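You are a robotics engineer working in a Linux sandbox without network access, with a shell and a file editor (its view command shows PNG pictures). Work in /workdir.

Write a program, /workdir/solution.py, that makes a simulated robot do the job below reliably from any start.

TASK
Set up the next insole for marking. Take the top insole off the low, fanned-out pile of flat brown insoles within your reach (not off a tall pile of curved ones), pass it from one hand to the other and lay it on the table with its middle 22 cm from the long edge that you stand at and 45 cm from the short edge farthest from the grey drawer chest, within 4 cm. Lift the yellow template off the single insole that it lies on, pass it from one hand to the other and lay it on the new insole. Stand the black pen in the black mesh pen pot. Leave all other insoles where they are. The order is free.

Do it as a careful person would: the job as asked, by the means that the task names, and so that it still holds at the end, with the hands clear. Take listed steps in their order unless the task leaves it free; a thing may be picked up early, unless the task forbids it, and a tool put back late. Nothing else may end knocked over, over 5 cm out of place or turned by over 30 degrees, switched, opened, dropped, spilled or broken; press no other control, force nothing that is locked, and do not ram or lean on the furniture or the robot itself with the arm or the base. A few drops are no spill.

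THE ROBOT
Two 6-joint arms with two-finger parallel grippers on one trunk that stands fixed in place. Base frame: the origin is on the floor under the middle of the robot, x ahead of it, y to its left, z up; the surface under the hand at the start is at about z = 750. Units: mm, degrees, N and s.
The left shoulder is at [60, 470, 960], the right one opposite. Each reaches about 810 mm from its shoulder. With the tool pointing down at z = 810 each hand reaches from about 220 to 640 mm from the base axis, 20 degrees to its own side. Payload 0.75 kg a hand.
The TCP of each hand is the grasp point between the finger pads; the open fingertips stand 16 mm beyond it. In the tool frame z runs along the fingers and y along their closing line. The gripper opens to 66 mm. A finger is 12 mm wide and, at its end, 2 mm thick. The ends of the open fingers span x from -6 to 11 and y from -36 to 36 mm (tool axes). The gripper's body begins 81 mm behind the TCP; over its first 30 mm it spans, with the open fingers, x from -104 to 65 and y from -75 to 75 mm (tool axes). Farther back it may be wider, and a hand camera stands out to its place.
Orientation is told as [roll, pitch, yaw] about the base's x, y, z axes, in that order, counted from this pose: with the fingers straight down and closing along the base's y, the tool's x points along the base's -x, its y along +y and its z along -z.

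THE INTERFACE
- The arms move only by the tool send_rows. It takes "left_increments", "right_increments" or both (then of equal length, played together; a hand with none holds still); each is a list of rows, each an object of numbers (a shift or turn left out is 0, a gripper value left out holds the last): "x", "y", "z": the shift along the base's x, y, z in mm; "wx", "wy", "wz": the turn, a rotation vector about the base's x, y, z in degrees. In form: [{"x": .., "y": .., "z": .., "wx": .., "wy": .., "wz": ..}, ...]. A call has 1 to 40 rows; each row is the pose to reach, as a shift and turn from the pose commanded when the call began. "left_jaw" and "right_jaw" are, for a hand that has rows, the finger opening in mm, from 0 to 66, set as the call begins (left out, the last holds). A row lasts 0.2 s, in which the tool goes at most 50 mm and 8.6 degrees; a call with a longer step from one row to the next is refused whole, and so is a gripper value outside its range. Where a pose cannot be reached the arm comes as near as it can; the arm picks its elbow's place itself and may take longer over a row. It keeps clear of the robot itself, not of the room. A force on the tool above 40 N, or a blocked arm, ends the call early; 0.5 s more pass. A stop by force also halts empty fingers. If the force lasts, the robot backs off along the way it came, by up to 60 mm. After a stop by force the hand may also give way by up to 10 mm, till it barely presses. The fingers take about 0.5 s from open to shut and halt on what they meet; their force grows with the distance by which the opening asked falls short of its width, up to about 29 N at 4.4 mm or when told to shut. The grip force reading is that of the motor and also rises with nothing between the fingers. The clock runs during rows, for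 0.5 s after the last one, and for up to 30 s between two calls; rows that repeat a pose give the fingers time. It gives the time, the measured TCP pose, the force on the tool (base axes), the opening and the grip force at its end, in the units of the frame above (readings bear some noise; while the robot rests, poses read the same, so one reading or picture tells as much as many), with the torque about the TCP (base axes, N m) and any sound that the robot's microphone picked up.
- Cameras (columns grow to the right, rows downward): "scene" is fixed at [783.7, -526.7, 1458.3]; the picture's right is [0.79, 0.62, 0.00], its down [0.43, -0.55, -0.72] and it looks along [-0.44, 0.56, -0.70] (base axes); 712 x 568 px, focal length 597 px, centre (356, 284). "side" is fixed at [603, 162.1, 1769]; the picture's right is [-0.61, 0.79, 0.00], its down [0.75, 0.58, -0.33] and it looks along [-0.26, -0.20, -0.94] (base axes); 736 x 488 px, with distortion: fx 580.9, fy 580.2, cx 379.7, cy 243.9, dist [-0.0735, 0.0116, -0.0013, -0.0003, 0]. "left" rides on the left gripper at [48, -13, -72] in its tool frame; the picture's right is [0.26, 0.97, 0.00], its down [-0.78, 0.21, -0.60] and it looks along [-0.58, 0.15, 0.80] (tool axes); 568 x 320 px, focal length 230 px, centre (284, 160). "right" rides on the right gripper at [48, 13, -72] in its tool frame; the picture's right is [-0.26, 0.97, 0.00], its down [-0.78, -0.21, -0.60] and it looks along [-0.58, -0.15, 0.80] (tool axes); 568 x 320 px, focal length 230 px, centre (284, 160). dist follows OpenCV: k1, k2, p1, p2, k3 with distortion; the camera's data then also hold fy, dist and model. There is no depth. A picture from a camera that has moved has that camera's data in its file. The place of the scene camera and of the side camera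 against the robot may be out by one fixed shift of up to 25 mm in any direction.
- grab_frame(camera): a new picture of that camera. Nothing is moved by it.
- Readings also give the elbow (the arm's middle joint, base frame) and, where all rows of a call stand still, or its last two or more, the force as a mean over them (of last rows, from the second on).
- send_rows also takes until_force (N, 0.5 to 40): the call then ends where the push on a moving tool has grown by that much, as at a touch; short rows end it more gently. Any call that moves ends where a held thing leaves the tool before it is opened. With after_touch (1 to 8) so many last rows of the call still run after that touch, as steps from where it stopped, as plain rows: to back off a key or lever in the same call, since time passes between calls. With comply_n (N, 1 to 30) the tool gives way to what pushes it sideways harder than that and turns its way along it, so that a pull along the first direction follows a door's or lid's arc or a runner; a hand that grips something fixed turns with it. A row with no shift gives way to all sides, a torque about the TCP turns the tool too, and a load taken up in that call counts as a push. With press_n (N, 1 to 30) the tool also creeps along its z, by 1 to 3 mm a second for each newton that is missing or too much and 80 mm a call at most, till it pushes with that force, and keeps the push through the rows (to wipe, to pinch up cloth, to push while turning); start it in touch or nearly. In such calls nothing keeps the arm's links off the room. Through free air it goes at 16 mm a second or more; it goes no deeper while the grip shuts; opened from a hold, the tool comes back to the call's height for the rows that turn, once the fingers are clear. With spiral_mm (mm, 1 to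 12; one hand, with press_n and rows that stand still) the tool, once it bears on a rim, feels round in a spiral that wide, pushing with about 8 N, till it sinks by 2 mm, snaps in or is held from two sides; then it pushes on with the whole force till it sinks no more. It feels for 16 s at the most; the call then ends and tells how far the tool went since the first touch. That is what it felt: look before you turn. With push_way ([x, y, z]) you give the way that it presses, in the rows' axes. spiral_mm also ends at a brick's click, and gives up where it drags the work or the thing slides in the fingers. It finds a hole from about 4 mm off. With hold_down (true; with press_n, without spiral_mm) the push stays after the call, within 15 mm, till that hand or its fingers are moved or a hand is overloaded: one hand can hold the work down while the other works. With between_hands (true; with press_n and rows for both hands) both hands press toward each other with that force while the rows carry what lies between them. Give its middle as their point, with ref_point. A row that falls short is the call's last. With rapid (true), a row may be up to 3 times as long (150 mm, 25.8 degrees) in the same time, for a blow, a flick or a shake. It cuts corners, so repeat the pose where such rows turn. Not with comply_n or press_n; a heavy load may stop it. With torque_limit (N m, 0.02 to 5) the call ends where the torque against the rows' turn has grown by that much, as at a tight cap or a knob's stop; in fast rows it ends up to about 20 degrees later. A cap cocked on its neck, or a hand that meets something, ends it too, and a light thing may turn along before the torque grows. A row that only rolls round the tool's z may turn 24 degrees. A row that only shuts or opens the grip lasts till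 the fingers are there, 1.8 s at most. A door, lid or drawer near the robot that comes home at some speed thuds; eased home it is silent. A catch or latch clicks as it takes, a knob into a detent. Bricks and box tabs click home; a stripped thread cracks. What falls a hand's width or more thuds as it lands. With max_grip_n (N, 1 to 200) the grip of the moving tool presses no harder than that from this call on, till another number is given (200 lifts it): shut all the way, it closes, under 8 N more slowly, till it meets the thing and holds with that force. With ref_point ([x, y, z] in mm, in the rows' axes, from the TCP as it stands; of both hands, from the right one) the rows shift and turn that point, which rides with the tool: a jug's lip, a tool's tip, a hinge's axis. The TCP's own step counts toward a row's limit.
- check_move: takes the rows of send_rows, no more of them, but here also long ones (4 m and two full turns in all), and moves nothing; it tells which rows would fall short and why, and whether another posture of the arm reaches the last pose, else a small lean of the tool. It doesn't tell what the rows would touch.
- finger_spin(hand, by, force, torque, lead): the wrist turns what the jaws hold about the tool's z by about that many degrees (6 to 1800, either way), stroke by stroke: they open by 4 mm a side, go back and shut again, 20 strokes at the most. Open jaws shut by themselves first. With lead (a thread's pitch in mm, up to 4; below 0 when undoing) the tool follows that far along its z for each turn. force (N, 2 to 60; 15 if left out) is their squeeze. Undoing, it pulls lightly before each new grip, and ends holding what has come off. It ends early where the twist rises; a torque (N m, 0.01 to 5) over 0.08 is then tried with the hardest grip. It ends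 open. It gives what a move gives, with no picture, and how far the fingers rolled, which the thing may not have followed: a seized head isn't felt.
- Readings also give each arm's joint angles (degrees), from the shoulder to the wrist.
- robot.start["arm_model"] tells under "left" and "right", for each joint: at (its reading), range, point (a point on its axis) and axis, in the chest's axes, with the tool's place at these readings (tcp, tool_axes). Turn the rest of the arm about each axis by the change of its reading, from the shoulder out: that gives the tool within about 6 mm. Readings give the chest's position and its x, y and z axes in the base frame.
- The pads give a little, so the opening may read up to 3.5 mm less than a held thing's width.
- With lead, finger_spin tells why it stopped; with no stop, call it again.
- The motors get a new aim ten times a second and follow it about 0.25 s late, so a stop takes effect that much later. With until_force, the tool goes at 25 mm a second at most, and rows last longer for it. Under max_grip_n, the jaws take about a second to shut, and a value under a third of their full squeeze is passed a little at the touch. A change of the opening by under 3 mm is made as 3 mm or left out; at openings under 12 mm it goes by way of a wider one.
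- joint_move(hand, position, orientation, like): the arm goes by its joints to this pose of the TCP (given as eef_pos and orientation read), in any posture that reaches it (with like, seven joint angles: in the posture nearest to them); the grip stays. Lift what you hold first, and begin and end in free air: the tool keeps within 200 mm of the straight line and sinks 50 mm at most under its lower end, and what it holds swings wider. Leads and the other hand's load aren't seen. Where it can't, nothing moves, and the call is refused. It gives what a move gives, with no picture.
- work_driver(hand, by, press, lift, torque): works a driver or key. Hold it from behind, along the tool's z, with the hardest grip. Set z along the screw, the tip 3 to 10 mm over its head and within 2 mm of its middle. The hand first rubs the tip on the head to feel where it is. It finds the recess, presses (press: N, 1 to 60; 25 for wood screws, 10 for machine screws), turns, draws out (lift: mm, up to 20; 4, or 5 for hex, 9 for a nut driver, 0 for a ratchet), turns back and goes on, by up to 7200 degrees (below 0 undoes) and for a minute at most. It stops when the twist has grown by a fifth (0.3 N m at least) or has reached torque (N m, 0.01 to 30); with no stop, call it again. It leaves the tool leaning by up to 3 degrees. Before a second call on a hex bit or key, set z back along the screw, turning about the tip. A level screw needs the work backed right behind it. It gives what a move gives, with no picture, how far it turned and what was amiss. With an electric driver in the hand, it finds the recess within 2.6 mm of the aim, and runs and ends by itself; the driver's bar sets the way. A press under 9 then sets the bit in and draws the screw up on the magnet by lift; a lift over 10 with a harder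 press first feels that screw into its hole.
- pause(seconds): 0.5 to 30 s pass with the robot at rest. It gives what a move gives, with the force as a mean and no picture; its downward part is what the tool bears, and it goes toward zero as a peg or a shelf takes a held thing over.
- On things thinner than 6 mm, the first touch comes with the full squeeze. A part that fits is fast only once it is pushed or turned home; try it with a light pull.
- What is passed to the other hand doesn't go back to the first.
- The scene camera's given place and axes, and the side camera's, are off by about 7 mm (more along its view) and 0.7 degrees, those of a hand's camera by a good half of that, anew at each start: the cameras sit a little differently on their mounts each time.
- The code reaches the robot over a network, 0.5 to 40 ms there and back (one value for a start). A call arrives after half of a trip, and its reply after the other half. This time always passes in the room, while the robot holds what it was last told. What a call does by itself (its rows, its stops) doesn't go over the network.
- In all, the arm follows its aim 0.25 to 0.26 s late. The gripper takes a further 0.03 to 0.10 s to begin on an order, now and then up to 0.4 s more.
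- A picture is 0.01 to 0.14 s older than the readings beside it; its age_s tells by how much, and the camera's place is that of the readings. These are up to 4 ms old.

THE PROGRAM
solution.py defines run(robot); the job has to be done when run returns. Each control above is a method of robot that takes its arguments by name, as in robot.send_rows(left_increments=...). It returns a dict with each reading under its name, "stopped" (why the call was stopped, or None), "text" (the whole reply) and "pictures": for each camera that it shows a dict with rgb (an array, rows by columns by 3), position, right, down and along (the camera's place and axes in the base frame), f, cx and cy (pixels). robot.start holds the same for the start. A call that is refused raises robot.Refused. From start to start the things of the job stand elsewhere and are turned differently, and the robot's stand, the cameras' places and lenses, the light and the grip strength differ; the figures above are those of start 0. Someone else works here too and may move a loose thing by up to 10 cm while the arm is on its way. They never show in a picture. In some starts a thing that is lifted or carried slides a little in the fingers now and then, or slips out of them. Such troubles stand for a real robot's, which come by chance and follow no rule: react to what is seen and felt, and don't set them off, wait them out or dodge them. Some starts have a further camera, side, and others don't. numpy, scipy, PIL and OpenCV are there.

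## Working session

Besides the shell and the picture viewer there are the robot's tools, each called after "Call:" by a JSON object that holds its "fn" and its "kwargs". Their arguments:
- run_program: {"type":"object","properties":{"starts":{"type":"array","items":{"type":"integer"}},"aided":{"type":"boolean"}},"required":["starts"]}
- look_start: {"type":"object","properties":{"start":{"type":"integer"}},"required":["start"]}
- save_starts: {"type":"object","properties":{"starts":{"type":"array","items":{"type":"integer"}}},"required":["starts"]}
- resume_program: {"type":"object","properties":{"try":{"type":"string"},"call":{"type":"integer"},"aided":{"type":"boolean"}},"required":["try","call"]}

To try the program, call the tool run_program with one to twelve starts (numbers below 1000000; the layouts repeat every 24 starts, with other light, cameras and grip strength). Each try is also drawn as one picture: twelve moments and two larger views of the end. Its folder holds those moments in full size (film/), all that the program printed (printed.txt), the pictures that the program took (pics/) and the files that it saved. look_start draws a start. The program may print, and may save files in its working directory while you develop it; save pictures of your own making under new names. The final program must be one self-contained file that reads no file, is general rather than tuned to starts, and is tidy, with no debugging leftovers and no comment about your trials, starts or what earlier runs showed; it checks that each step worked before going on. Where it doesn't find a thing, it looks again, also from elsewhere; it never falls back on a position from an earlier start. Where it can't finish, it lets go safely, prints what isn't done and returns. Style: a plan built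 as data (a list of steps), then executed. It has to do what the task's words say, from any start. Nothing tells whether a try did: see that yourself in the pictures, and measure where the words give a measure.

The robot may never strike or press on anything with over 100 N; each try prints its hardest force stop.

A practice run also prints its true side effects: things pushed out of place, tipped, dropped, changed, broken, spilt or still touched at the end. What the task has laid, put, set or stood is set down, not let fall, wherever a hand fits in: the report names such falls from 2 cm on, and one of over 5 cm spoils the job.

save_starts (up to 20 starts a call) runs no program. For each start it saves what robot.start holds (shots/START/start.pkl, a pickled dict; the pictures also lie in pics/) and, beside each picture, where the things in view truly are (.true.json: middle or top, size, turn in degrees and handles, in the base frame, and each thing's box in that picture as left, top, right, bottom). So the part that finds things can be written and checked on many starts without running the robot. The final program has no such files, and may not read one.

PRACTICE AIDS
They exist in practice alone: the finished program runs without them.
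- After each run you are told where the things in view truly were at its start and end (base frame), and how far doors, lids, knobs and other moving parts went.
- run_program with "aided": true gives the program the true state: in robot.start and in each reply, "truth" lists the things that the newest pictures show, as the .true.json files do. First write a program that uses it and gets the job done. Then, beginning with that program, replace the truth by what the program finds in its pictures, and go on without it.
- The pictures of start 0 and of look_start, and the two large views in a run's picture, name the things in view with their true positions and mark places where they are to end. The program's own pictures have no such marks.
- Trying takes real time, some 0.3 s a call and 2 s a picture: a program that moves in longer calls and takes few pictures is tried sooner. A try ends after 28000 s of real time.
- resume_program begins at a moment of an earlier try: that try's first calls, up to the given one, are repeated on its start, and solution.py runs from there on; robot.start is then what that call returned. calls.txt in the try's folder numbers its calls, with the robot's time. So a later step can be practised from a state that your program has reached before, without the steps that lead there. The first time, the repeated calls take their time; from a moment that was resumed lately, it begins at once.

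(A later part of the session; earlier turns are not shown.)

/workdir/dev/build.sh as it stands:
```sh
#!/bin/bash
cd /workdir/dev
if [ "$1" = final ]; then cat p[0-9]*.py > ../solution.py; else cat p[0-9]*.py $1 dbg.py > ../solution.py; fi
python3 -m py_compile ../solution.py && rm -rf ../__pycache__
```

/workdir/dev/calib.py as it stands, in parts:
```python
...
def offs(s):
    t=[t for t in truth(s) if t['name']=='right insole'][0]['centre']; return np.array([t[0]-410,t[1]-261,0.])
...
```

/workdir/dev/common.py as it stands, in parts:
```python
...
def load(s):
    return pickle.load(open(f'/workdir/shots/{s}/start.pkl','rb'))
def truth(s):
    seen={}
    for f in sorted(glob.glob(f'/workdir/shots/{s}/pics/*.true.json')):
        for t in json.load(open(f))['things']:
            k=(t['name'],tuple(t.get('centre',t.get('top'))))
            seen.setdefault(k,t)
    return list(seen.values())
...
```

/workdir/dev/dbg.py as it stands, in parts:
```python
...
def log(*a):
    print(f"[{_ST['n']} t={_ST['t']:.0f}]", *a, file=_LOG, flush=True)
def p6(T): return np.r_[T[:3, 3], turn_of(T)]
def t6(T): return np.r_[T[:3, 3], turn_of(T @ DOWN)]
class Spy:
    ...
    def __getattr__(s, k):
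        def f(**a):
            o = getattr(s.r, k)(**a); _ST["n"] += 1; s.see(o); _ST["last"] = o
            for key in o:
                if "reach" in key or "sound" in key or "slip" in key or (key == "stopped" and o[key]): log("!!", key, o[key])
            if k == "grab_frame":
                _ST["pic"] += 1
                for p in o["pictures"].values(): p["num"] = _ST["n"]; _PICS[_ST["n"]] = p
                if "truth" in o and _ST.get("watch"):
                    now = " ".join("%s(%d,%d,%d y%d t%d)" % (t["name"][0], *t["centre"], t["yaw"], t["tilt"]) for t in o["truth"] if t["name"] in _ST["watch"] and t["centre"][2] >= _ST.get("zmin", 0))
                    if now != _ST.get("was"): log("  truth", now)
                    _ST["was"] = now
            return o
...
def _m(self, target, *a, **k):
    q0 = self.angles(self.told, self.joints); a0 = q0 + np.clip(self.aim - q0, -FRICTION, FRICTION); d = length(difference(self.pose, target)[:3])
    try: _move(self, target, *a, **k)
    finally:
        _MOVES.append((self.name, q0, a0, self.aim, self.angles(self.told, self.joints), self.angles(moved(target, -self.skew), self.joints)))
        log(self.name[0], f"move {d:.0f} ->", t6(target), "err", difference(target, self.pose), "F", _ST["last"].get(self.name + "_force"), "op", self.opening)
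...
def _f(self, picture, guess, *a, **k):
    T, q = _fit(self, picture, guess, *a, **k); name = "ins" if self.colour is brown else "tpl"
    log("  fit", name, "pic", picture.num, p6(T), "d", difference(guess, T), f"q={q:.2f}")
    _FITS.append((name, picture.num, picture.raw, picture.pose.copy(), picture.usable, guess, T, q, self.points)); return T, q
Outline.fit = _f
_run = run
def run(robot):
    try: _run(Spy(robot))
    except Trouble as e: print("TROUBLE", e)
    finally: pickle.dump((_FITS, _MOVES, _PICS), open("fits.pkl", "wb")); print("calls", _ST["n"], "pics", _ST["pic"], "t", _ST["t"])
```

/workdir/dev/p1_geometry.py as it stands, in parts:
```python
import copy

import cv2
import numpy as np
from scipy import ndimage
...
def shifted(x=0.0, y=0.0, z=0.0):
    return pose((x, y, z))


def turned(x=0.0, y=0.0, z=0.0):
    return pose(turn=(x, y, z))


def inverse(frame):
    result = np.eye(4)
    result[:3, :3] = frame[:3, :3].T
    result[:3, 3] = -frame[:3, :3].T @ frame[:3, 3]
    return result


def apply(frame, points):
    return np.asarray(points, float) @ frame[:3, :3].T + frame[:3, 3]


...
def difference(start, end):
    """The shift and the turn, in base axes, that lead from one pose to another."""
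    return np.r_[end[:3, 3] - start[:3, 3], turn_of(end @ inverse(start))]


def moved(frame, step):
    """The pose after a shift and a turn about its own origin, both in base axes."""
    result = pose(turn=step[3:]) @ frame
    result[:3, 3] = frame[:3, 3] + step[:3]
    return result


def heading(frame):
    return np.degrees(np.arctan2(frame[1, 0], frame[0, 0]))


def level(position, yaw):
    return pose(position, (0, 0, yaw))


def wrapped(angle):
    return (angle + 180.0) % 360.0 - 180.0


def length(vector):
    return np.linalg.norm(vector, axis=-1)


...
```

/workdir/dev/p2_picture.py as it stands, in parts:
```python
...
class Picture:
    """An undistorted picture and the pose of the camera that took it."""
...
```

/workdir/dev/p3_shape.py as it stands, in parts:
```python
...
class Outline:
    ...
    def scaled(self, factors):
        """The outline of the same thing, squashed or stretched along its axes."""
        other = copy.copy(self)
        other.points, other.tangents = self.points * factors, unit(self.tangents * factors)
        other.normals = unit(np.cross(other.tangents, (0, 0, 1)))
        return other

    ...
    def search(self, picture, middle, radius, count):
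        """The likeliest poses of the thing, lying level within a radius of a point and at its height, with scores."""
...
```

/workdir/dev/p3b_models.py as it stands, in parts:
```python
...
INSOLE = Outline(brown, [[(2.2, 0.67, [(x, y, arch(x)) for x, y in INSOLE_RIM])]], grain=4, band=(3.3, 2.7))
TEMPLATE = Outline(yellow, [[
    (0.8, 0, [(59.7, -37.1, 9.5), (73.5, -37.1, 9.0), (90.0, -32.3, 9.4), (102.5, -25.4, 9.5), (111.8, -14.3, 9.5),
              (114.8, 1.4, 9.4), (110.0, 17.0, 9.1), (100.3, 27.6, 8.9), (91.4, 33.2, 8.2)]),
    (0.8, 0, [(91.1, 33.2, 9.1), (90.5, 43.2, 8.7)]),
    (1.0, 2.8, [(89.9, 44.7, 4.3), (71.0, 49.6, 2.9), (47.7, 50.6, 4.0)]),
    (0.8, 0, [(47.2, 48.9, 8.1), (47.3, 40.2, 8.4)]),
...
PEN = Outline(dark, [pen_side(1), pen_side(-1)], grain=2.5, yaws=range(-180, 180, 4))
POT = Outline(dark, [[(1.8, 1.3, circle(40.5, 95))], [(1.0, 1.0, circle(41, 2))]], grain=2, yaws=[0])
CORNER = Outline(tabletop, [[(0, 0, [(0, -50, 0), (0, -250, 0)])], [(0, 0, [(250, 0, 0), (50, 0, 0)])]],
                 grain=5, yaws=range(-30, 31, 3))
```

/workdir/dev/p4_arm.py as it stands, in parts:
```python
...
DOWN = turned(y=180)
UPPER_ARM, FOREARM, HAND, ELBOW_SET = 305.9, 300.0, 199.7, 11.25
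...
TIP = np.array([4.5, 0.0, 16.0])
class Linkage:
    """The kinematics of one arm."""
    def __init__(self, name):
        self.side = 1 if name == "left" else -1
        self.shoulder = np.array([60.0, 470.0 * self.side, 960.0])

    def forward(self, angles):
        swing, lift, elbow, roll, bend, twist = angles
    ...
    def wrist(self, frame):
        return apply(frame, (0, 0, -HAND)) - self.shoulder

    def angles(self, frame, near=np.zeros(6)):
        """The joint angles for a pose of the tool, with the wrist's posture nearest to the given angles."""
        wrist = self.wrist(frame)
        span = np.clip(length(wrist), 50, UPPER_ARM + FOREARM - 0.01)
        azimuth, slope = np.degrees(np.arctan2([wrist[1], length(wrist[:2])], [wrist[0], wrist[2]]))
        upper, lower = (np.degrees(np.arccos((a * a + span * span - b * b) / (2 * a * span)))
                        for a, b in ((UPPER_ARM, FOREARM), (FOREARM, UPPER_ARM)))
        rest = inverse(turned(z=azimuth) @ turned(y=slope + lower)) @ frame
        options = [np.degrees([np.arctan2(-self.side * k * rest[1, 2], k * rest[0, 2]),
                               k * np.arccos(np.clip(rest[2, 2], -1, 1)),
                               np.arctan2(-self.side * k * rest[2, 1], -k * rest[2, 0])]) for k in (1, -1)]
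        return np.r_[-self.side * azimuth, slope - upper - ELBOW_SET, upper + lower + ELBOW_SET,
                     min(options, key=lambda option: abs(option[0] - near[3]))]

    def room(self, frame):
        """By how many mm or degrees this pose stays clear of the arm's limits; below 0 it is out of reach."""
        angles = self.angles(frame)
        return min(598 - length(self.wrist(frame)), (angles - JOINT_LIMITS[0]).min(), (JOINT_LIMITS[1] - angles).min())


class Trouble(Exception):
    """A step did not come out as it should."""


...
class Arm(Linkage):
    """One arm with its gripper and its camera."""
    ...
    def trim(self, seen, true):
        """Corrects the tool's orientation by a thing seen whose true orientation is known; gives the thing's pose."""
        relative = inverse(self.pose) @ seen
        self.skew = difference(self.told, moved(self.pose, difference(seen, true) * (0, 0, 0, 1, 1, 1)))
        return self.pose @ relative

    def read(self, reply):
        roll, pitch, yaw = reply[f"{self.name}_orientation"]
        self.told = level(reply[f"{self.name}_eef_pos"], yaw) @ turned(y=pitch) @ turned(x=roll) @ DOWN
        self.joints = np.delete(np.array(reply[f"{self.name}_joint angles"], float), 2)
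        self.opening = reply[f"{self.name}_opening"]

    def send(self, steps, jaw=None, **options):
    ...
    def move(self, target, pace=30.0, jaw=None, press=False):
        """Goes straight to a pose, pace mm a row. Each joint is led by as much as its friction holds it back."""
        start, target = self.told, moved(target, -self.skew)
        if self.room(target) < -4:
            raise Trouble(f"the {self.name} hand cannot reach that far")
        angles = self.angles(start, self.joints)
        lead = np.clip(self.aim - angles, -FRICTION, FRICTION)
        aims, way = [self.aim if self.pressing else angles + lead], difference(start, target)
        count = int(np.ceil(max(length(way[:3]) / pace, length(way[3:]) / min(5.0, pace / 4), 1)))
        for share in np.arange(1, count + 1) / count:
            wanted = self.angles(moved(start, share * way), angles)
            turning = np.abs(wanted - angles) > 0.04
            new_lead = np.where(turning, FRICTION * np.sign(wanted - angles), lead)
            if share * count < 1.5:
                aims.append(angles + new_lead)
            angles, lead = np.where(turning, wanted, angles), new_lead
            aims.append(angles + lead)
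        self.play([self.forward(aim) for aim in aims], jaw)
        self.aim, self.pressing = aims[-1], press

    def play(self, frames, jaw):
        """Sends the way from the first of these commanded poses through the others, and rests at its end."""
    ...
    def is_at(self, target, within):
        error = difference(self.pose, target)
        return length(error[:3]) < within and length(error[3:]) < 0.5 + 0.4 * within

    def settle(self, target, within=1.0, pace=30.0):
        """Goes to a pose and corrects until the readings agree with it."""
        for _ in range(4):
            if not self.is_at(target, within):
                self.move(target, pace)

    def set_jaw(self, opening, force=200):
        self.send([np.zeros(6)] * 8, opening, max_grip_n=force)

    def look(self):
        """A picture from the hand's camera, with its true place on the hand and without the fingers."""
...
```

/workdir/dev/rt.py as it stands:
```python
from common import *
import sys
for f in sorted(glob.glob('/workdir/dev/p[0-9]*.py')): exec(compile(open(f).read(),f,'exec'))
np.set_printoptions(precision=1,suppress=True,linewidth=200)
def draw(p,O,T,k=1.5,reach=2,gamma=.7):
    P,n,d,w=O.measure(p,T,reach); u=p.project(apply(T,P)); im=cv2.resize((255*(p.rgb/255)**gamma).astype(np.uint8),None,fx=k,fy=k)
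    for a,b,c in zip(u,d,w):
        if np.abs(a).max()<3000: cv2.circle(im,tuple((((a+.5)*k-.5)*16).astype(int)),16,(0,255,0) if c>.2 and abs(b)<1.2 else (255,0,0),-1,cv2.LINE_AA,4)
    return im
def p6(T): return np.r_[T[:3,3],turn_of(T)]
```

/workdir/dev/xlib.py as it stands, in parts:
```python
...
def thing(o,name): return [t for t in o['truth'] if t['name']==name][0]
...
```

```bash
cd /workdir/dev && cat > p5_job.py <<'EOF'


# ---------------------------------------------------------------- the job

TABLE = 750.0
MARKING_PLACE = (220.0, -450.0, 0.0)
POT_RADIUS, POT_HEIGHT, PEN_LENGTH = 41.0, 98.0, 150.0
SHELF_FRONT, SHELF_TOP = 180.0, 833.0


def grip(x, y, z, lean=0.0, roll=0.0, yaw=0.0):
    """The tool's pose in a thing's frame: fingertips at this point, pointing forward by lean and aside by roll."""
    return level((x, y, z), yaw) @ turned(x=roll) @ turned(y=-lean) @ DOWN @ shifted(*-TIP)


def raised(frame, height):
    return shifted(z=height) @ frame


def levelled(frame):
    return level(frame[:3, 3], heading(frame))


def box(*spans):
    axes = [np.linspace(low, high, int((high - low) / 30) + 2) for low, high in spans]
    return np.stack(np.meshgrid(*axes), -1).reshape(-1, 3)


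GRIPPER_BODY = np.vstack([box((-20, 20), (-45, 45), (-60, -30)), box((-30, 26), (-78, 78), (-100, -68)),
                          box((45, 67), (-24, 24), (-95, -73)), box((-108, -55), (-22, 22), (-140, -92)),
                          box((-40, 40), (-40, 40), (-220, -100))])


class Thing:
    """A thing of the job: how to look for it, and what is known of it."""

    def __init__(self, name, outline, heights, reach, view, enough, grasp=None, width=None):
        self.name, self.outline, self.heights, self.reach = name, outline, heights, reach
        self.view, self.enough, self.grasp, self.width = view, enough, grasp, width
        self.frame = self.holder = self.in_hand = None
        self.lifted = self.passed = self.placed = False

    def fit(self, picture, guess, shift=6.0, turn=1.5):
        return self.outline.fit(picture, guess, shift, turn)


class Job:
    def __init__(self, robot):
        self.robot = robot
        self.left, self.right = Arm(robot, "left"), Arm(robot, "right")
        self.insole = Thing("insole", INSOLE, (790, 770, 810, 752), 640, grip(-95, 0, 150), 0.7)
        self.template = Thing("template", TEMPLATE, (752, 772), 640, grip(-90, 0, 150), 0.7)
        self.pen = Thing("pen", PEN, (750,), 700, grip(-85, 0, 150), 0.72)
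        self.pot = Thing("pen pot", POT, (750,), 850, grip(-70, 0, 210), 0.5)
        self.corner = Thing("table's corner", CORNER, (750,), 640, grip(-10, -80, 170), 0.6)
        self.goal = None

    # ------------------------------------------------------------ choosing ways

    def clearance(self, frame):
        """How far the gripper's body is from the table, the robot's shelf and the pen pot."""
        points = apply(frame, GRIPPER_BODY)
        gaps = [points[:, 2] - TABLE, np.maximum(points[:, 0] - SHELF_FRONT, points[:, 2] - SHELF_TOP)]
        if self.pot.frame is not None:
            top = TABLE + (PEN_LENGTH if self.pen.placed else POT_HEIGHT)
            gaps.append(np.maximum(length(points[:, :2] - self.pot.frame[:2, 3]) - POT_RADIUS, points[:, 2] - top))
        return np.min(gaps)

    def room(self, arm, path):
        """The least room, in mm or degrees, that the arm has to spare on a way through these poses."""
        frames = path[:1]
        for start, end in zip(path, path[1:]):
            way = difference(start, end)
            count = int(max(length(way[:3]) / 30, length(way[3:]) / 12)) + 1
            frames += [moved(start, way * k / count) for k in range(1, count + 1)]
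        return min(min(arm.ease(frame), self.clearance(frame) - 12) for frame in frames)

    def choose(self, arm, options, path_of, purpose):
        """The first option whose way leaves the arm room, or else the one that comes nearest to it."""
        best, most = None, -22
        for option in options:
            room = self.room(arm, path_of(option))
            if room >= 0:
                return option
            if room > most:
                best, most = option, room
        if best is None:
            raise Trouble(f"the {arm.name} hand has no way to {purpose}")
        return best

    def travel(self, arm, target, jaw=None):
        """Goes to a pose in free air, by way of the arm's home if the straight way is tight."""
        ends = min(self.room(arm, [arm.pose]), self.room(arm, [target]), 0)
        if self.room(arm, [arm.pose, target]) < ends - 8:
            arm.move(arm.home)
        arm.move(target, jaw=jaw)

    def park(self, *arms):
        for arm in arms:
            if not arm.is_at(arm.home, 20):
                arm.move(arm.home)

    # ------------------------------------------------------------ finding things

    def fixed_pictures(self):
        names = [name for name in ("side", "scene") if name in self.robot.start["pictures"]]
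        return [Picture(self.robot.grab_frame(camera=name)["pictures"][name]) for name in names]

    def leads(self, arm, thing):
        """Places to look for a thing: where it was last seen, where the fixed cameras show it, then all in reach."""
        if thing.frame is not None:
            yield thing.frame
        self.park(arm)
        heights = (TABLE + 2, TABLE + 35) if thing.lifted and thing is not self.pen else thing.heights[:1]
        found = [match for picture in self.fixed_pictures() for height in heights
                 for match in thing.outline.search(picture, np.r_[arm.shoulder[:2], height], thing.reach, 3)]
        seen = []
        for frame, _ in sorted(found, key=lambda match: -match[1]):
            if all(length(frame[:2, 3] - other) > 50 for other in seen):
                seen.append(frame[:2, 3])
                yield frame
        for radius, azimuth in itertools.product((400, 600), (-55, -30, -5)):
            yield level(np.r_[arm.shoulder[:2], TABLE], azimuth * arm.side) @ shifted(radius)

    def vantage(self, arm, thing, frame):
        """A pose from which the hand's camera shows a thing well."""
        x, y = frame[:2, 3] - arm.shoulder[:2]
        azimuth = np.degrees(np.arctan2(y, x))
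        along = azimuth + wrapped(2 * (heading(frame) - azimuth)) / 2
        yaws = (azimuth, azimuth + 30, azimuth - 30) if thing is self.pot else (along, azimuth)
        views = [level(frame[:3, 3], yaw) @ turned(y=-lean) @ thing.view for yaw in yaws for lean in range(0, 51, 10)]
        return self.choose(arm, views, lambda view: [view], f"look at the {thing.name}")

    def best_match(self, picture, thing, lead):
        """The pose near a lead at which a thing's outline fits a picture best, and how well."""
        matches = [match for height in thing.heights
                   for match in thing.outline.search(picture, np.r_[lead[:2, 3], height], 140, 2)]
        guesses = [lead] + [frame for frame, _ in sorted(matches, key=lambda match: -match[1])[:3]]
        if thing not in (self.pot, self.corner):
            guesses += [guess @ turned(z=180) for guess in guesses[:2]]
        return max((thing.fit(picture, guess, 15, 4) for guess in guesses), key=lambda match: match[1])

    def find(self, arm, thing):
        """Looks at one lead after another, till a close look shows the thing."""
        if thing.holder:
            return
        for lead in self.leads(arm, thing):
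            for _ in range(3):
                try:
                    view = self.vantage(arm, thing, lead)
                except Trouble:
                    break
                self.travel(arm, view)
                frame, share = self.best_match(arm.look(), thing, lead)
                if share < 0.7 * thing.enough:
                    break
                if share > thing.enough and length(frame[:2, 3] - lead[:2, 3]) < 45:
                    lies_level = thing is not self.template and not thing.lifted
                    thing.frame = arm.trim(frame, levelled(frame)) if lies_level else frame
                    return
                lead = frame
        raise Trouble(f"the {thing.name} is not to be seen")

    def track(self, arm, thing, shift=6.0, turn=1.5):
        """Takes a new look at a thing that should be where it was last seen."""
        frame, share = thing.fit(arm.look(), thing.frame, shift, turn)
        if share < 0.35:
            raise Trouble(f"the {thing.name} is not where it was")
        thing.frame = frame
        return inverse(frame) @ arm.pose @ shifted(*TIP)

    def approach(self, arm, thing, relative, within):
        """Brings the hand to a pose in a thing's frame, by looking and correcting."""
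        for _ in range(5):
            arm.move(thing.frame @ relative)
            self.track(arm, thing)
            error = difference(relative, inverse(thing.frame) @ arm.pose)
            if abs(error[1]) < within and length(error[:3]) < 4 and length(error[3:]) < 1.5:
                return
EOF
python3 - <<'EOF'
import re
p='/workdir/dev/p4_arm.py'; s=open(p).read()
s=s.replace('''        self.shoulder = np.array([60.0, 470.0 * self.side, 960.0])
''','''        self.shoulder = np.array([60.0, 470.0 * self.side, 960.0])
        self.home = level(self.shoulder, -15 * self.side) @ shifted(270, 0, 40) @ DOWN
''')
s=s.replace('''

class Trouble(Exception):''','''
    def ease(self, frame):
        """The same for the range in which the arm moves well: not stretched, and with its wrist bent."""
        angles = self.angles(frame)
        return min(self.room(frame) - 8, 568 - length(self.wrist(frame)), 2 * (angles[4] - 20))


class Trouble(Exception):''')
open(p,'w').write(s)
p='/workdir/dev/p1_geometry.py'; s=open(p).read()
s=s.replace("import copy\n","import copy\nimport itertools\nfrom collections import namedtuple\n")
open(p,'w').write(s)
EOF
cat > k1.py <<'EOF'
from rt import *
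for n in('left','right'):
    A=Linkage(n); print(A.home[:3,3],A.angles(A.home),A.ease(A.home))
EOF
python3 k1.py
```

```text
[ 320.8  400.1 1000. ] [ 15.  -15.5 118.1   0.   77.4  -0. ] 38.58169488463565
[ 320.8 -400.1 1000. ] [ 15.  -15.5 118.1   0.   77.4  -0. ] 38.58169488463565
```

```bash
cd /workdir/dev && python3 - <<'EOF'
p='/workdir/dev/p4_arm.py'; s=open(p).read()
a=s.index('    def angles(self, frame, near'); b=s.index('    def room(self, frame):')
s=s[:a]+'''    def angles(self, frame):
        """The joint angles for a pose of the tool, with the elbow up and the wrist bent forward."""
        wrist = self.wrist(frame)
        span = np.clip(length(wrist), 50, UPPER_ARM + FOREARM - 0.01)
        azimuth, slope = np.degrees(np.arctan2([wrist[1], length(wrist[:2])], [wrist[0], wrist[2]]))
        upper, lower = (np.degrees(np.arccos((a * a + span * span - b * b) / (2 * a * span)))
                        for a, b in ((UPPER_ARM, FOREARM), (FOREARM, UPPER_ARM)))
        rest = inverse(turned(z=azimuth) @ turned(y=slope + lower)) @ frame
        roll, twist = np.degrees(np.arctan2([-self.side * rest[1, 2], -self.side * rest[2, 1]], [rest[0, 2], -rest[2, 0]]))
        return np.array([-self.side * azimuth, slope - upper - ELBOW_SET, upper + lower + ELBOW_SET,
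                         roll, np.degrees(np.arccos(np.clip(rest[2, 2], -1, 1))), twist])

'''+s[b:]
s=s.replace("self.angles(start, self.joints)","self.angles(start)").replace("self.angles(moved(start, share * way), angles)","self.angles(moved(start, share * way))")
s=s.replace('''    def set_jaw(self, opening, force=200):
        self.send([np.zeros(6)] * 8, opening, max_grip_n=force)
''','''    def touch_down(self, depth):
        """Sinks in small steps till the tool is held up, and eases off; gives how far it sank."""
        top = self.told[2, 3]
        for _ in range(int(depth / 4)):
            before, commanded = self.told[2, 3], self.forward(self.aim)
            self.aim, self.pressing = self.angles(shifted(z=-4) @ commanded), True
            self.play([commanded, shifted(z=-4) @ commanded], None)
            if before - self.told[2, 3] < 1.5:
                break
        self.ease_off()
        return top - self.told[2, 3]

    def ease_off(self):
        if self.pressing:
            self.move(shifted(z=0.8) @ self.pose, 5)

    def set_jaw(self, opening):
        self.send([np.zeros(6)] * 8, opening)
''')
s=s.replace('''        self.opening = reply[f"{self.name}_opening"]
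''','''        self.opening = reply[f"{self.name}_opening"]
''')
open(p,'w').write(s)

p='/workdir/dev/p5_job.py'; s=open(p).read()
a=s.index('    def choose(self'); b=s.index('    def travel(self')
s=s[:a]+s[b:]
s=s.replace('''class Thing:''','''def choose(options, room_of, purpose):
    """The first option that leaves room enough, or else the one that comes nearest to it."""
    best, most = None, -22
    for option in options:
        room = room_of(option)
        if room >= 0:
            return option
        if room > most:
            best, most = option, room
    if best is None:
        raise Trouble(f"there is no way to {purpose}")
    return best


class Thing:''')
a=s.index('        along = azimuth + wrapped'); b=s.index('    def best_match')
s=s[:a]+'''        along = wrapped(2 * (heading(frame) - azimuth)) / 2
        twist = wrapped(heading(arm.pose @ DOWN) - azimuth) if thing is self.pot else along
        views = (level(frame[:3, 3], azimuth) @ turned(y=-lean) @ turned(z=turn) @ thing.view
                 for turn in (twist, 0) for lean in range(0, 51, 10))
        return choose((raised(view, max(0, SAFE_HEIGHT - view[2, 3])) for view in views),
                      lambda view: self.room(arm, [view]), f"look at the {thing.name}")

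'''+s[b:]
s=s.replace("SHELF_FRONT, SHELF_TOP = 180.0, 833.0","SHELF_FRONT, SHELF_TOP = 180.0, 833.0\nSAFE_HEIGHT = TABLE + 165")
s=s.replace("grip(-70, 0, 210)","grip(-25, 0, 220)")
s=s.replace("grasp=None, width=None","pinch=None, heel=None, width=0").replace("self.view, self.enough, self.grasp, self.width = view, enough, grasp, width","self.view, self.enough, self.pinch, self.heel, self.width = view, enough, pinch, heel, width")
s=s.replace("grip(-95, 0, 150), 0.7)","grip(-95, 0, 150), 0.7,\n                            pinch=(-50, -1.5, 1.5), heel=(-98, -1, -3), width=61.5)")
s=s.replace("grip(-90, 0, 150), 0.7)","grip(-90, 0, 150), 0.7,\n                              pinch=(-22, 2.7, 4), heel=(-89, 1, 1), width=35)")
s=s.replace("grip(-85, 0, 150), 0.72)","grip(-85, 0, 150), 0.72, width=10)")
s=s.replace('''        return self.outline.fit(picture, guess, shift, turn)
''','''        squeeze = np.clip(self.holder.opening / self.width, 0.5, 1) if self.holder and self.outline is INSOLE else 1
        return self.outline.scaled((squeeze ** -0.11, squeeze, 1)).fit(picture, guess, shift, turn)
''')
s+='''
    def find_goal(self):
        """Measures the marking place off from the table's near corner on the left."""
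        if self.goal is None:
            self.find(self.left, self.corner)
            self.goal = self.corner.frame @ shifted(*MARKING_PLACE)
            self.goal[2, 3] = TABLE

    # ------------------------------------------------------------ holding things

    def shut_on(self, arm, thing):
        arm.set_jaw(0)
        if not 0.45 * thing.width < arm.opening < 1.2 * thing.width + 3:
            raise Trouble(f"the {arm.name} hand shut beside the {thing.name}")
        thing.holder, thing.in_hand, thing.lifted = arm, inverse(arm.pose) @ thing.frame, True

    def check_hold(self, thing):
        if thing.holder.opening < 0.3 * thing.width:
            raise Trouble(f"the {thing.name} has slipped out")
        thing.frame = thing.holder.pose @ thing.in_hand

    def carry(self, thing, target, pace=30.0):
        thing.holder.move(target @ inverse(thing.in_hand), pace)
        self.check_hold(thing)

    def regard(self, thing):
        """Looks how a held thing sits in the fingers."""
        arm = thing.holder
        picture = arm.look()
        frame, share = thing.fit(picture, arm.pose @ thing.in_hand, 6, 4)
        if share > 0.5:
            thing.frame, thing.in_hand = frame, inverse(arm.pose) @ frame

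    def release(self, thing, opening):
        arm, thing.frame = thing.holder, thing.holder.pose @ thing.in_hand
        arm.set_jaw(opening)
        thing.holder = None
        arm.move(arm.pose @ shifted(z=-45), 8)
        arm.move(raised(arm.pose, 80))

    # ------------------------------------------------------------ the pen

    def stances(self, hold):
        """The tool's poses in which a pen that is held like this stands in the pot."""
        x, y = self.pot.frame[:2, 3] - self.right.shoulder[:2]
        azimuth = np.degrees(np.arctan2(y, x))
        end = 0 if hold[0, 3] < 0 else 180
        for tilt, turn in itertools.product((10, 18, 25), (140, 130, 150, 115, 100, -140, -125, -110)):
            tip = level(self.pot.frame[:3, 3], azimuth + turn) @ shifted(0.45 * tilt, 0, 3)
            yield tip @ turned(y=90 - tilt) @ level((-PEN_LENGTH / 2, 0, -5), end) @ hold

    def room_in_pot(self, stance):
        return self.room(self.right, [raised(stance, 130), stance, stance @ shifted(z=-45)])

    def take_pen(self):
        arm, pen = self.right, self.pen
        if pen.holder:
            return
        holds = [turned(z=end) @ grip(-52, 0, 0, lean) for end in (0, 180) for lean in (15, 25, 5, -5)]
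        hold = choose(holds, lambda hold: min(self.room(arm, [raised(pen.frame @ hold, 120), pen.frame @ hold]),
                                              max(map(self.room_in_pot, self.stances(hold)))), "take the pen")
        self.travel(arm, raised(pen.frame @ hold, 120))
        self.track(arm, pen)
        self.approach(arm, pen, raised(hold, 45), 3)
        arm.move(pen.frame @ raised(hold, 14), 10, jaw=36)
        self.track(arm, pen, (2, 4, 4), 0.5)
        arm.move(pen.frame @ raised(hold, 6), 5)
        arm.touch_down(20)
        self.shut_on(arm, pen)
        self.carry(pen, raised(pen.frame, 25), 8)
        self.carry(pen, raised(pen.frame, 130))

    def stand_pen(self):
        arm, pen = self.right, self.pen
        stance = choose(self.stances(inverse(pen.in_hand)), self.room_in_pot, "reach into the pot")
        self.travel(arm, raised(stance, 135))
        arm.settle(raised(stance, 122), 3, 10)
        self.check_hold(pen)
        self.pot.fit(arm.look(), self.pot.frame)
        arm.move(raised(stance, 14), 10)
        self.check_hold(pen)
        arm.touch_down(32)
        self.release(pen, 45)
        pen.placed = True

    def check_pen(self):
        self.find(self.right, self.pot)

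    # ------------------------------------------------------------ the insole and the template

    def hand_for(self, piece):
        return self.right if piece.passed else self.left

    def find_piece(self, piece):
        self.find(self.hand_for(piece), piece)

    def take(self, piece):
        """Pinches a piece by its edges. Where the fingers barely span it, one goes down first and leads the other."""
        if piece.holder:
            return
        arm, (x, y, z) = self.hand_for(piece), piece.pinch
        aside, roll = (-4.5, 10) if piece.width > 55 else (0, 0)
        self.travel(arm, piece.frame @ grip(x, y + aside, z + 50, -5, roll), jaw=min(66, piece.width + 16))
        self.track(arm, piece)
        self.approach(arm, piece, grip(x, y + aside, z + 20, -5, roll), 1.5)
        for across in (y + aside, y + 0.5):
            arm.move(piece.frame @ grip(x, across, z + 6.5, -5, roll), 5)
            self.track(arm, piece)
        arm.move(piece.frame @ grip(x, y, z, -5, 0.3 * roll), 5, press=True)
        if self.track(arm, piece)[2, 3] > z + 3:
            raise Trouble(f"a finger stands on the {piece.name}")
        self.shut_on(arm, piece)
        self.carry(piece, raised(piece.frame, 25), 8)

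    def hand_over(self, piece):
        if piece.passed:
            return
        giver, taker, hold = self.left, self.right, grip(*piece.heel, 45)
        height = max(piece.frame[2, 3] - 3, TABLE + 62)
        forward = max(self.goal[0, 3] - 140, SHELF_FRONT + 240)
        spots = [level((forward, self.goal[1, 3] + aside, height), yaw)
                 for aside in range(75, 300, 15) for yaw in (20, 10)]
        spot = choose(spots, lambda spot: min(self.room(giver, [spot @ inverse(piece.in_hand)]) - 8,
                                              self.room(taker, [spot @ hold @ shifted(z=-80), spot @ hold])),
                      f"pass the {piece.name}")
        self.park(taker)
        self.carry(piece, raised(piece.frame, max(0, height + 8 - piece.frame[2, 3])), 15)
        self.carry(piece, raised(spot, 8))
        giver.settle(spot @ inverse(piece.in_hand), 3)
        self.check_hold(piece)
        self.regard(piece)
        taker.move(shifted(-20, -70, 40) @ piece.frame @ hold @ shifted(z=-90), jaw=66)
        taker.move(raised(piece.frame @ hold @ shifted(z=-80), 10))
        seen, share = piece.fit(taker.look(), piece.frame, 15, 4)
        if share < 0.45:
            raise Trouble(f"the {piece.name} is not in the left hand")
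        piece.frame = taker.trim(seen, piece.frame)
        self.approach(taker, piece, hold @ shifted(z=-28), 2)
        taker.move(piece.frame @ hold, 8)
        self.track(taker, piece)
        self.shut_on(taker, piece)
        giver.set_jaw(66)
        piece.passed = True
        giver.move(shifted(5, 0, 25) @ giver.pose, 6)
        giver.move(shifted(10, 60, 80) @ giver.pose)
        self.park(giver)

    def lay(self, piece):
        arm = piece.holder
        self.regard(piece)
        if piece is self.insole:
            spots = [self.goal @ turned(z=yaw) for yaw in (20, 10, 30, 0, -15, -30, 60, 75)]
        else:
            spots = [raised(levelled(self.insole.frame), 5)]
        spot = choose(spots, lambda spot: min(self.room(arm, [raised(spot, 4) @ inverse(piece.in_hand)]),
                                              self.pot_gap(apply(spot, piece.outline.points)) - 25),
                      f"lay the {piece.name} down")
        self.carry(piece, raised(spot, 50))
        self.carry(piece, raised(spot, 25), 10)
        self.regard(piece)
        self.carry(piece, raised(spot, 12), 6)
        arm.touch_down(32)
        self.release(piece, 66)

    def check_insole(self):
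        self.find(self.right, self.insole)
        miss = length(self.insole.frame[:2, 3] - self.goal[:2, 3])
        if miss > 22:
            raise Trouble(f"the insole lies {miss:.0f} mm from its place")
        self.insole.placed = True

    def check_template(self):
        self.find(self.right, self.template)
        miss = length(self.template.frame[:2, 3] - self.insole.frame[:2, 3])
        if miss > 22:
            raise Trouble(f"the template lies {miss:.0f} mm from the insole's middle")
        self.template.placed = True

    # ------------------------------------------------------------ after trouble

    def recover(self):
        pass


# ---------------------------------------------------------------- the plan

Step = namedtuple("Step", "aim action arguments")
ATTEMPTS = 1


def make_plan(job):
    left, right, insole, template = job.left, job.right, job.insole, job.template
    parts = {
        "stand the pen in the pot": [
            (job.park, left, right), (job.find, right, job.pot), (job.find, right, job.pen), (job.take_pen,),
            (job.find, right, job.pot), (job.stand_pen,), (job.check_pen,), (job.park, right)],
        "lay the insole on the marking place": [
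            (job.find_piece, insole), (job.find_goal,), (job.find_piece, insole), (job.take, insole), (job.hand_over, insole),
            (job.lay, insole), (job.check_insole,), (job.park, right)],
        "lay the template on the insole": [
            (job.find_piece, template), (job.take, template), (job.hand_over, template),
            (job.lay, template), (job.check_template,), (job.park, right)]}
    return [Step(aim, action, arguments) for aim, steps in parts.items() for action, *arguments in steps]


def run(robot):
    job = Job(robot)
    for aim, steps in itertools.groupby(make_plan(job), key=lambda step: step.aim):
        steps = list(steps)
        for _ in range(ATTEMPTS):
            try:
                for step in steps:
                    step.action(*step.arguments)
                break
            except (Trouble, robot.Refused) as trouble:
                print(f"Trying to {aim}: {trouble}")
                job.recover()
        else:
            print(f"Not done: {aim}")
            return
'''
s=s.replace('''    def clearance(self, frame):
        """How far the gripper's body is from the table, the robot's shelf and the pen pot."""
        points = apply(frame, GRIPPER_BODY)
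        gaps = [points[:, 2] - TABLE, np.maximum(points[:, 0] - SHELF_FRONT, points[:, 2] - SHELF_TOP)]
        if self.pot.frame is not None:
            top = TABLE + (PEN_LENGTH if self.pen.placed else POT_HEIGHT)
            gaps.append(np.maximum(length(points[:, :2] - self.pot.frame[:2, 3]) - POT_RADIUS, points[:, 2] - top))
        return np.min(gaps)
''','''    def pot_gap(self, points):
        if self.pot.frame is None:
            return np.inf
        top = TABLE + (PEN_LENGTH if self.pen.placed else POT_HEIGHT)
        return np.maximum(length(points[:, :2] - self.pot.frame[:2, 3]) - POT_RADIUS, points[:, 2] - top).min()

    def clearance(self, frame):
        """How far the gripper's body is from the table, the robot's shelf and the pen pot."""
        x, _, z = (points := apply(frame, GRIPPER_BODY)).T
        return min(z.min() - TABLE, np.maximum(x - SHELF_FRONT, z - SHELF_TOP).min(), self.pot_gap(points))
''')
open(p,'w').write(s)

p='/workdir/dev/dbg.py'; s=open(p).read()
s=s.replace("self.angles(self.told, self.joints)","self.angles(self.told)").replace("self.angles(moved(target, -self.skew), self.joints)","self.angles(moved(target, -self.skew))")
s=s.replace('name = "ins" if self.colour is brown else "tpl"','name = {brown: "ins", yellow: "tpl", tabletop: "corner"}.get(self.colour) or ("pot" if self.grain == 2 else "pen")')
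s=s.replace('''_run = run
''','''def _wrap(name):
    f = getattr(Job, name)
    def g(self, *a, **k):
        _ST["job"] = self
        if name not in ("track",): log("==", name, *[getattr(x, "name", "") for x in a])
        r = f(self, *a, **k)
        if name == "track": log("  rel", t6(r))
        if name == "find" and a[1].frame is not None: log("  found", a[1].name, p6(a[1].frame), "skew", a[0].skew[3:], "cal", a[0].calibrated)
        if name == "find_goal": log("  goal", p6(self.goal))
        return r
    setattr(Job, name, g)
for _n in "find track find_goal take_pen stand_pen check_pen take hand_over lay check_insole check_template recover".split(): _wrap(_n)
_td = Arm.touch_down
def _t(self, *a, **k):
    r = _td(self, *a, **k); log("touch_down", r, t6(self.pose)); return r
Arm.touch_down = _t
_ti = Trouble.__init__
def _tt(self, *a): _ti(self, *a); log("TROUBLE", *a)
Trouble.__init__ = _tt
_ST["watch"] = ("right insole", "pen", "pen pot", "left marking template")
_run = run
''')
s=s.replace('''"%s(%d,%d,%d y%d t%d)" % (t["name"][0], *t["centre"], t["yaw"], t["tilt"])''','''"%s(%d,%d,%d y%d t%d)" % (t["name"].split()[-1][:3], *t["centre"], t.get("yaw", 0), t.get("tilt", 0))''')
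s=s.replace('''                if "truth" in o and''','''                if o.get("truth") and''')
s=s.replace("pickle.dump((_FITS, _MOVES, _PICS)","pickle.dump((_FITS, _MOVES, _PICS)")
open(p,'w').write(s)
EOF
cat > k2.py <<'EOF'
from rt import *
import calib,time
class Fake:
    def __init__(s,n): s.start=load(n)
for n in range(24):
    J=Job(Fake(n)); T={t['name']:t for t in truth(n)}; o=calib.offs(n); t0=time.time()
    J.pot.frame=level((*T['pen pot']['centre'][:2],750),0); J.pen.frame=level(o+(324,-92,750),117); J.goal=level(o+(470,-50,750),0)
    arm=J.right; pen=J.pen
    opts=[(e,l) for e in (0,180) for l in (15,25,5,-5)]
    H=lambda x: turned(z=x[0])@grip(-52,0,0,x[1])
    rf=lambda x: min(J.room(arm,[raised(pen.frame@H(x),120),pen.frame@H(x)]),max(map(J.room_in_pot,J.stances(H(x)))))
    x=choose(opts,rf,'x'); st=list(J.stances(H(x))); k=choose(range(len(st)),lambda k:J.room_in_pot(st[k]),'y')
    hv=raised(pen.frame@H(x),155); arm.told=hv; v=J.vantage(arm,J.pot,J.pot.frame)
    out=f"{n} {x} {rf(x):.0f} st{k} {J.room_in_pot(st[k]):.0f} q{arm.angles(st[k])[3:].round()} hv {J.room(arm,[hv]):.0f} {J.room(arm,[hv,v]):.0f} v {J.room(arm,[v]):.0f} {J.room(arm,[v,raised(st[k],135)]):.0f} home {J.room(arm,[raised(st[k]@shifted(z=-45),80),arm.home]):.0f}"
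    J.pen.placed=True
    piece=J.insole; ih=inverse(grip(-50,-1.5,1.5,-5,3)); hold=grip(*piece.heel,45); fw=max(J.goal[0,3]-140,420)
    sp=[level((fw,J.goal[1,3]+a,812),y) for a in range(75,300,15) for y in (20,10)]
    rf=lambda s:min(J.room(J.left,[s@inverse(ih)])-8,J.room(arm,[s@hold@shifted(z=-80),s@hold]))
    s=choose(sp,rf,'p'); pre=shifted(-20,-70,40)@s@hold@shifted(z=-90)
    out+=f" | meet {(s[:2,3]-o[:2]).round()} {heading(s):.0f} {rf(s):.0f} in {J.room(arm,[arm.home,pre,s@hold@shifted(z=-80)]):.0f}"
    rf=lambda y:min(J.room(arm,[raised(J.goal@turned(z=y),4)@hold]),J.pot_gap(apply(J.goal@turned(z=y),INSOLE.points))-25)
    y=choose((20,10,30,0,-15,-30,60,75),rf,'l'); out+=f" lay {y} {rf(y):.0f} {J.room(arm,[s@hold,raised(J.goal@turned(z=y),50)@hold]):.0f}"
    print(out,f"{time.time()-t0:.1f}s")
EOF
python3 k2.py
```

```text
0 (0, 15) 17 st0 14 q[-91.  47. -58.] hv 45 13 v 13 13 home 34 | meet [420.  55.] 20 3 in 36 lay 20 8 13 0.1s
1 (0, 15) 17 st0 14 q[-96.  49. -49.] hv 43 41 v 41 41 home 35 | meet [370. 100.] 10 3 in 29 lay 20 8 4 0.1s
2 (0, 15) 17 st0 14 q[-94.  48. -53.] hv 45 37 v 37 37 home 35 | meet [420.  55.] 20 3 in 36 lay 20 8 13 0.1s
3 (0, 15) 17 st0 14 q[-100.   52.  -40.] hv 45 31 v 31 31 home 35 | meet [420.  55.] 20 3 in 36 lay 20 8 13 0.1s
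4 (0, 15) 12 st0 14 q[-88.  47. -64.] hv 15 15 v 39 31 home 33 | meet [330.  25.] 20 7 in 32 lay 20 8 11 0.1s
5 (0, 15) 17 st0 14 q[-99.  51. -42.] hv 43 27 v 27 27 home 35 | meet [370. 100.] 10 3 in 29 lay 20 8 4 0.1s
6 (0, 15) 17 st0 14 q[-91.  47. -59.] hv 38 9 v 9 9 home 34 | meet [370.  55.] 20 3 in 36 lay 20 8 9 0.1s
7 (0, 15) 17 st0 14 q[-85.  46. -68.] hv 30 30 v 36 28 home 30 | meet [330.  55.] 10 2 in 28 lay 20 2 2 0.1s
8 (0, 15) 17 st0 14 q[-95.  48. -52.] hv 50 37 v 37 37 home 34 | meet [420. 100.] 10 3 in 29 lay 20 8 7 0.1s
9 (0, 15) 17 st0 14 q[-97.  49. -48.] hv 53 41 v 41 41 home 34 | meet [420. 145.] 10 1 in 30 lay 20 1 7 0.1s
10 (180, 15) 17 st0 14 q[-101.   53.  -35.] hv 31 31 v 35 -16 home 35 | meet [370. 100.] 10 3 in 29 lay 20 8 4 0.3s
11 (0, 5) 8 st0 5 q[-108.   59.  -35.] hv 40 0 v 0 0 home 33 | meet [330. 160.] 20 1 in 34 lay 20 1 -7 0.2s
12 (0, 15) 15 st0 13 q[-82.  46. -72.] hv 36 26 v 26 18 home 27 | meet [330. 115.] 20 5 in 34 lay 10 8 16 0.1s
13 (0, 15) 3 st0 14 q[-97.  49. -47.] hv 45 1 v 1 1 home 35 | meet [420.  55.] 20 3 in 36 lay 20 8 13 0.1s
14 (0, 5) 3 st0 5 q[-104.   55.  -46.] hv -2 -2 v 7 7 home 33 | meet [330. 100.] 10 2 in 18 lay 10 8 7 0.2s
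15 (0, 15) 9 st0 14 q[-89.  47. -62.] hv 4 4 v 41 33 home 34 | meet [330. 100.] 10 2 in 18 lay 10 8 7 0.1s
16 (0, 15) 17 st0 14 q[-97.  49. -47.] hv 38 38 v 44 44 home 35 | meet [370.  55.] 20 3 in 36 lay 20 8 9 0.1s
17 (0, 15) 12 st0 14 q[-89.  47. -61.] hv 15 15 v 42 33 home 34 | meet [330.  25.] 20 7 in 32 lay 20 8 11 0.1s
18 (0, -5) -12 st2 -12 q[-110.   43.  -60.] hv -8 -8 v 22 -11 home 11 | meet [330. 100.] 10 2 in 18 lay 10 8 7 0.5s
19 (0, 15) 14 st0 14 q[-86.  46. -67.] hv 26 26 v 36 28 home 30 | meet [330. 160.] 20 4 in 25 lay 10 8 11 0.1s
20 (0, 5) 8 st0 5 q[-109.   66.  -23.] hv 49 36 v 36 36 home 34 | meet [420. 100.] 10 3 in 29 lay 20 8 7 0.2s
21 (0, 15) 1 st0 14 q[-95.  48. -52.] hv 15 15 v 37 37 home 35 | meet [330.  25.] 20 7 in 32 lay 20 8 11 0.1s
22 (0, 15) 17 st0 14 q[-96.  49. -48.] hv 45 42 v 42 42 home 35 | meet [420.  55.] 20 3 in 36 lay 20 8 13 0.1s
23 (0, 15) 17 st0 14 q[-98.  50. -44.] hv 45 15 v 15 15 home 35 | meet [420.  55.] 20 3 in 36 lay 20 8 13 0.1s
```

```bash
cd /workdir/dev && ./build.sh "" && wc -l ../solution.py
```

```text
1062 ../solution.py
```

Call:
{"fn": "run_program", "kwargs": {"starts": [0,3], "aided": true}}

```text
start 0: the program ran to its end; ended at 168 s after 109 calls; force stops 0; side effects: none; picture: runs/016_start0/film.png
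truly, at the start (base frame, mm): right insole middle [410.0, 261.0, 796.0], turned 0.0 degrees; table marking spot top [500.0, -20.0, 750.0], turned -90.0 degrees; left marking template middle [315.0, 125.0, 759.0], turned -5.0 degrees; pen middle [324.0, -92.0, 755.0], turned -63.0 degrees; pen pot middle [584.0, -209.0, 799.0], turned -66.0 degrees; left insole middle [351.0, 147.0, 755.0], turned -3.0 degrees; left insole middle [410.0, 264.0, 790.0], turned 0.0 degrees; left insole middle [410.0, 269.0, 784.0], turned 0.0 degrees; left insole middle [410.0, 276.0, 778.0], turned 0.0 degrees; left insole middle [410.0, 283.0, 773.0], turned 0.0 degrees; left insole middle [410.0, 290.0, 767.0], turned 0.0 degrees; left insole middle [410.0, 297.0, 761.0], turned 0.0 degrees; left insole middle [410.0, 304.0, 756.0], turned 0.0 degrees; wedge insole middle [687.0, 12.0, 812.0], turned -102.0 degrees; wedge insole middle [700.0, 9.0, 835.0], turned -103.0 degrees; wedge insole middle [694.0, 14.0, 820.0], turned -101.0 degrees
truly, at the end (base frame, mm): right insole middle [491.0, -62.0, 756.0], turned 22.0 degrees; table marking spot top [500.0, -20.0, 750.0], turned -90.0 degrees; left marking template middle [315.0, 125.0, 759.0], turned -5.0 degrees; pen middle [578.0, -202.0, 816.0], turned 93.0 degrees; pen pot middle [584.0, -209.0, 799.0], turned -66.0 degrees; left insole middle [411.0, 267.0, 790.0], turned -1.0 degrees; left insole middle [410.0, 270.0, 784.0], turned 0.0 degrees; left insole middle [410.0, 277.0, 779.0], turned 0.0 degrees; left insole middle [410.0, 284.0, 773.0], turned 0.0 degrees; left insole middle [410.0, 290.0, 767.0], turned 0.0 degrees; left insole middle [351.0, 147.0, 755.0], turned -3.0 degrees; left insole middle [410.0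, 297.0, 761.0], turned 0.0 degrees; left insole middle [410.0, 304.0, 756.0], turned 0.0 degrees; wedge insole middle [687.0, 12.0, 812.0], turned -102.0 degrees; wedge insole middle [676.0, 18.0, 790.0], turned -100.0 degrees; paper slip middle [675.0, -110.0, 751.0], its own corners [[638.0, -85.0, 750.0], [638.0, -135.0, 750.0], [712.0, -135.0, 750.0], [712.0, -85.0, 750.0]], 100% lying open
Trying to lay the insole on the marking place: the insole lies 26 mm from its place
Not done: lay the insole on the marking place
calls 109 pics 36 t 168.0

start 3: the program ran to its end; ended at 232 s after 154 calls; force stops 0; side effects: none; picture: runs/016_start3/film.png
truly, at the start (base frame, mm): right insole middle [410.0, 261.0, 796.0], turned 0.0 degrees; table marking spot top [500.0, -20.0, 750.0], turned -90.0 degrees; left marking template middle [315.0, 125.0, 759.0], turned -5.0 degrees; pen middle [324.0, -92.0, 755.0], turned -63.0 degrees; pen pot middle [486.0, -268.0, 799.0], turned 95.0 degrees; left insole middle [351.0, 147.0, 755.0], turned -3.0 degrees; left insole middle [410.0, 264.0, 790.0], turned 0.0 degrees; left insole middle [410.0, 269.0, 784.0], turned 0.0 degrees; left insole middle [410.0, 276.0, 778.0], turned 0.0 degrees; left insole middle [410.0, 283.0, 773.0], turned 0.0 degrees; left insole middle [410.0, 290.0, 767.0], turned 0.0 degrees; left insole middle [410.0, 297.0, 761.0], turned 0.0 degrees; left insole middle [410.0, 304.0, 756.0], turned 0.0 degrees
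truly, at the end (base frame, mm): right insole middle [456.0, -54.0, 756.0], turned 21.0 degrees; table marking spot top [500.0, -20.0, 750.0], turned -90.0 degrees; left marking template middle [449.0, -66.0, 760.0], turned 21.0 degrees; pen middle [492.0, -263.0, 816.0], turned 22.0 degrees; pen pot middle [486.0, -268.0, 799.0], turned 95.0 degrees; left insole middle [410.0, 268.0, 790.0], turned -1.0 degrees; left insole middle [410.0, 270.0, 784.0], turned 0.0 degrees; left insole middle [410.0, 277.0, 779.0], turned 0.0 degrees; left insole middle [410.0, 283.0, 773.0], turned 0.0 degrees; left insole middle [410.0, 290.0, 767.0], turned 0.0 degrees; left insole middle [410.0, 297.0, 761.0], turned 0.0 degrees; left insole middle [410.0, 304.0, 756.0], turned 0.0 degrees; left insole middle [351.0, 142.0, 755.0], turned -1.0 degrees
calls 154 pics 53 t 232.5
```

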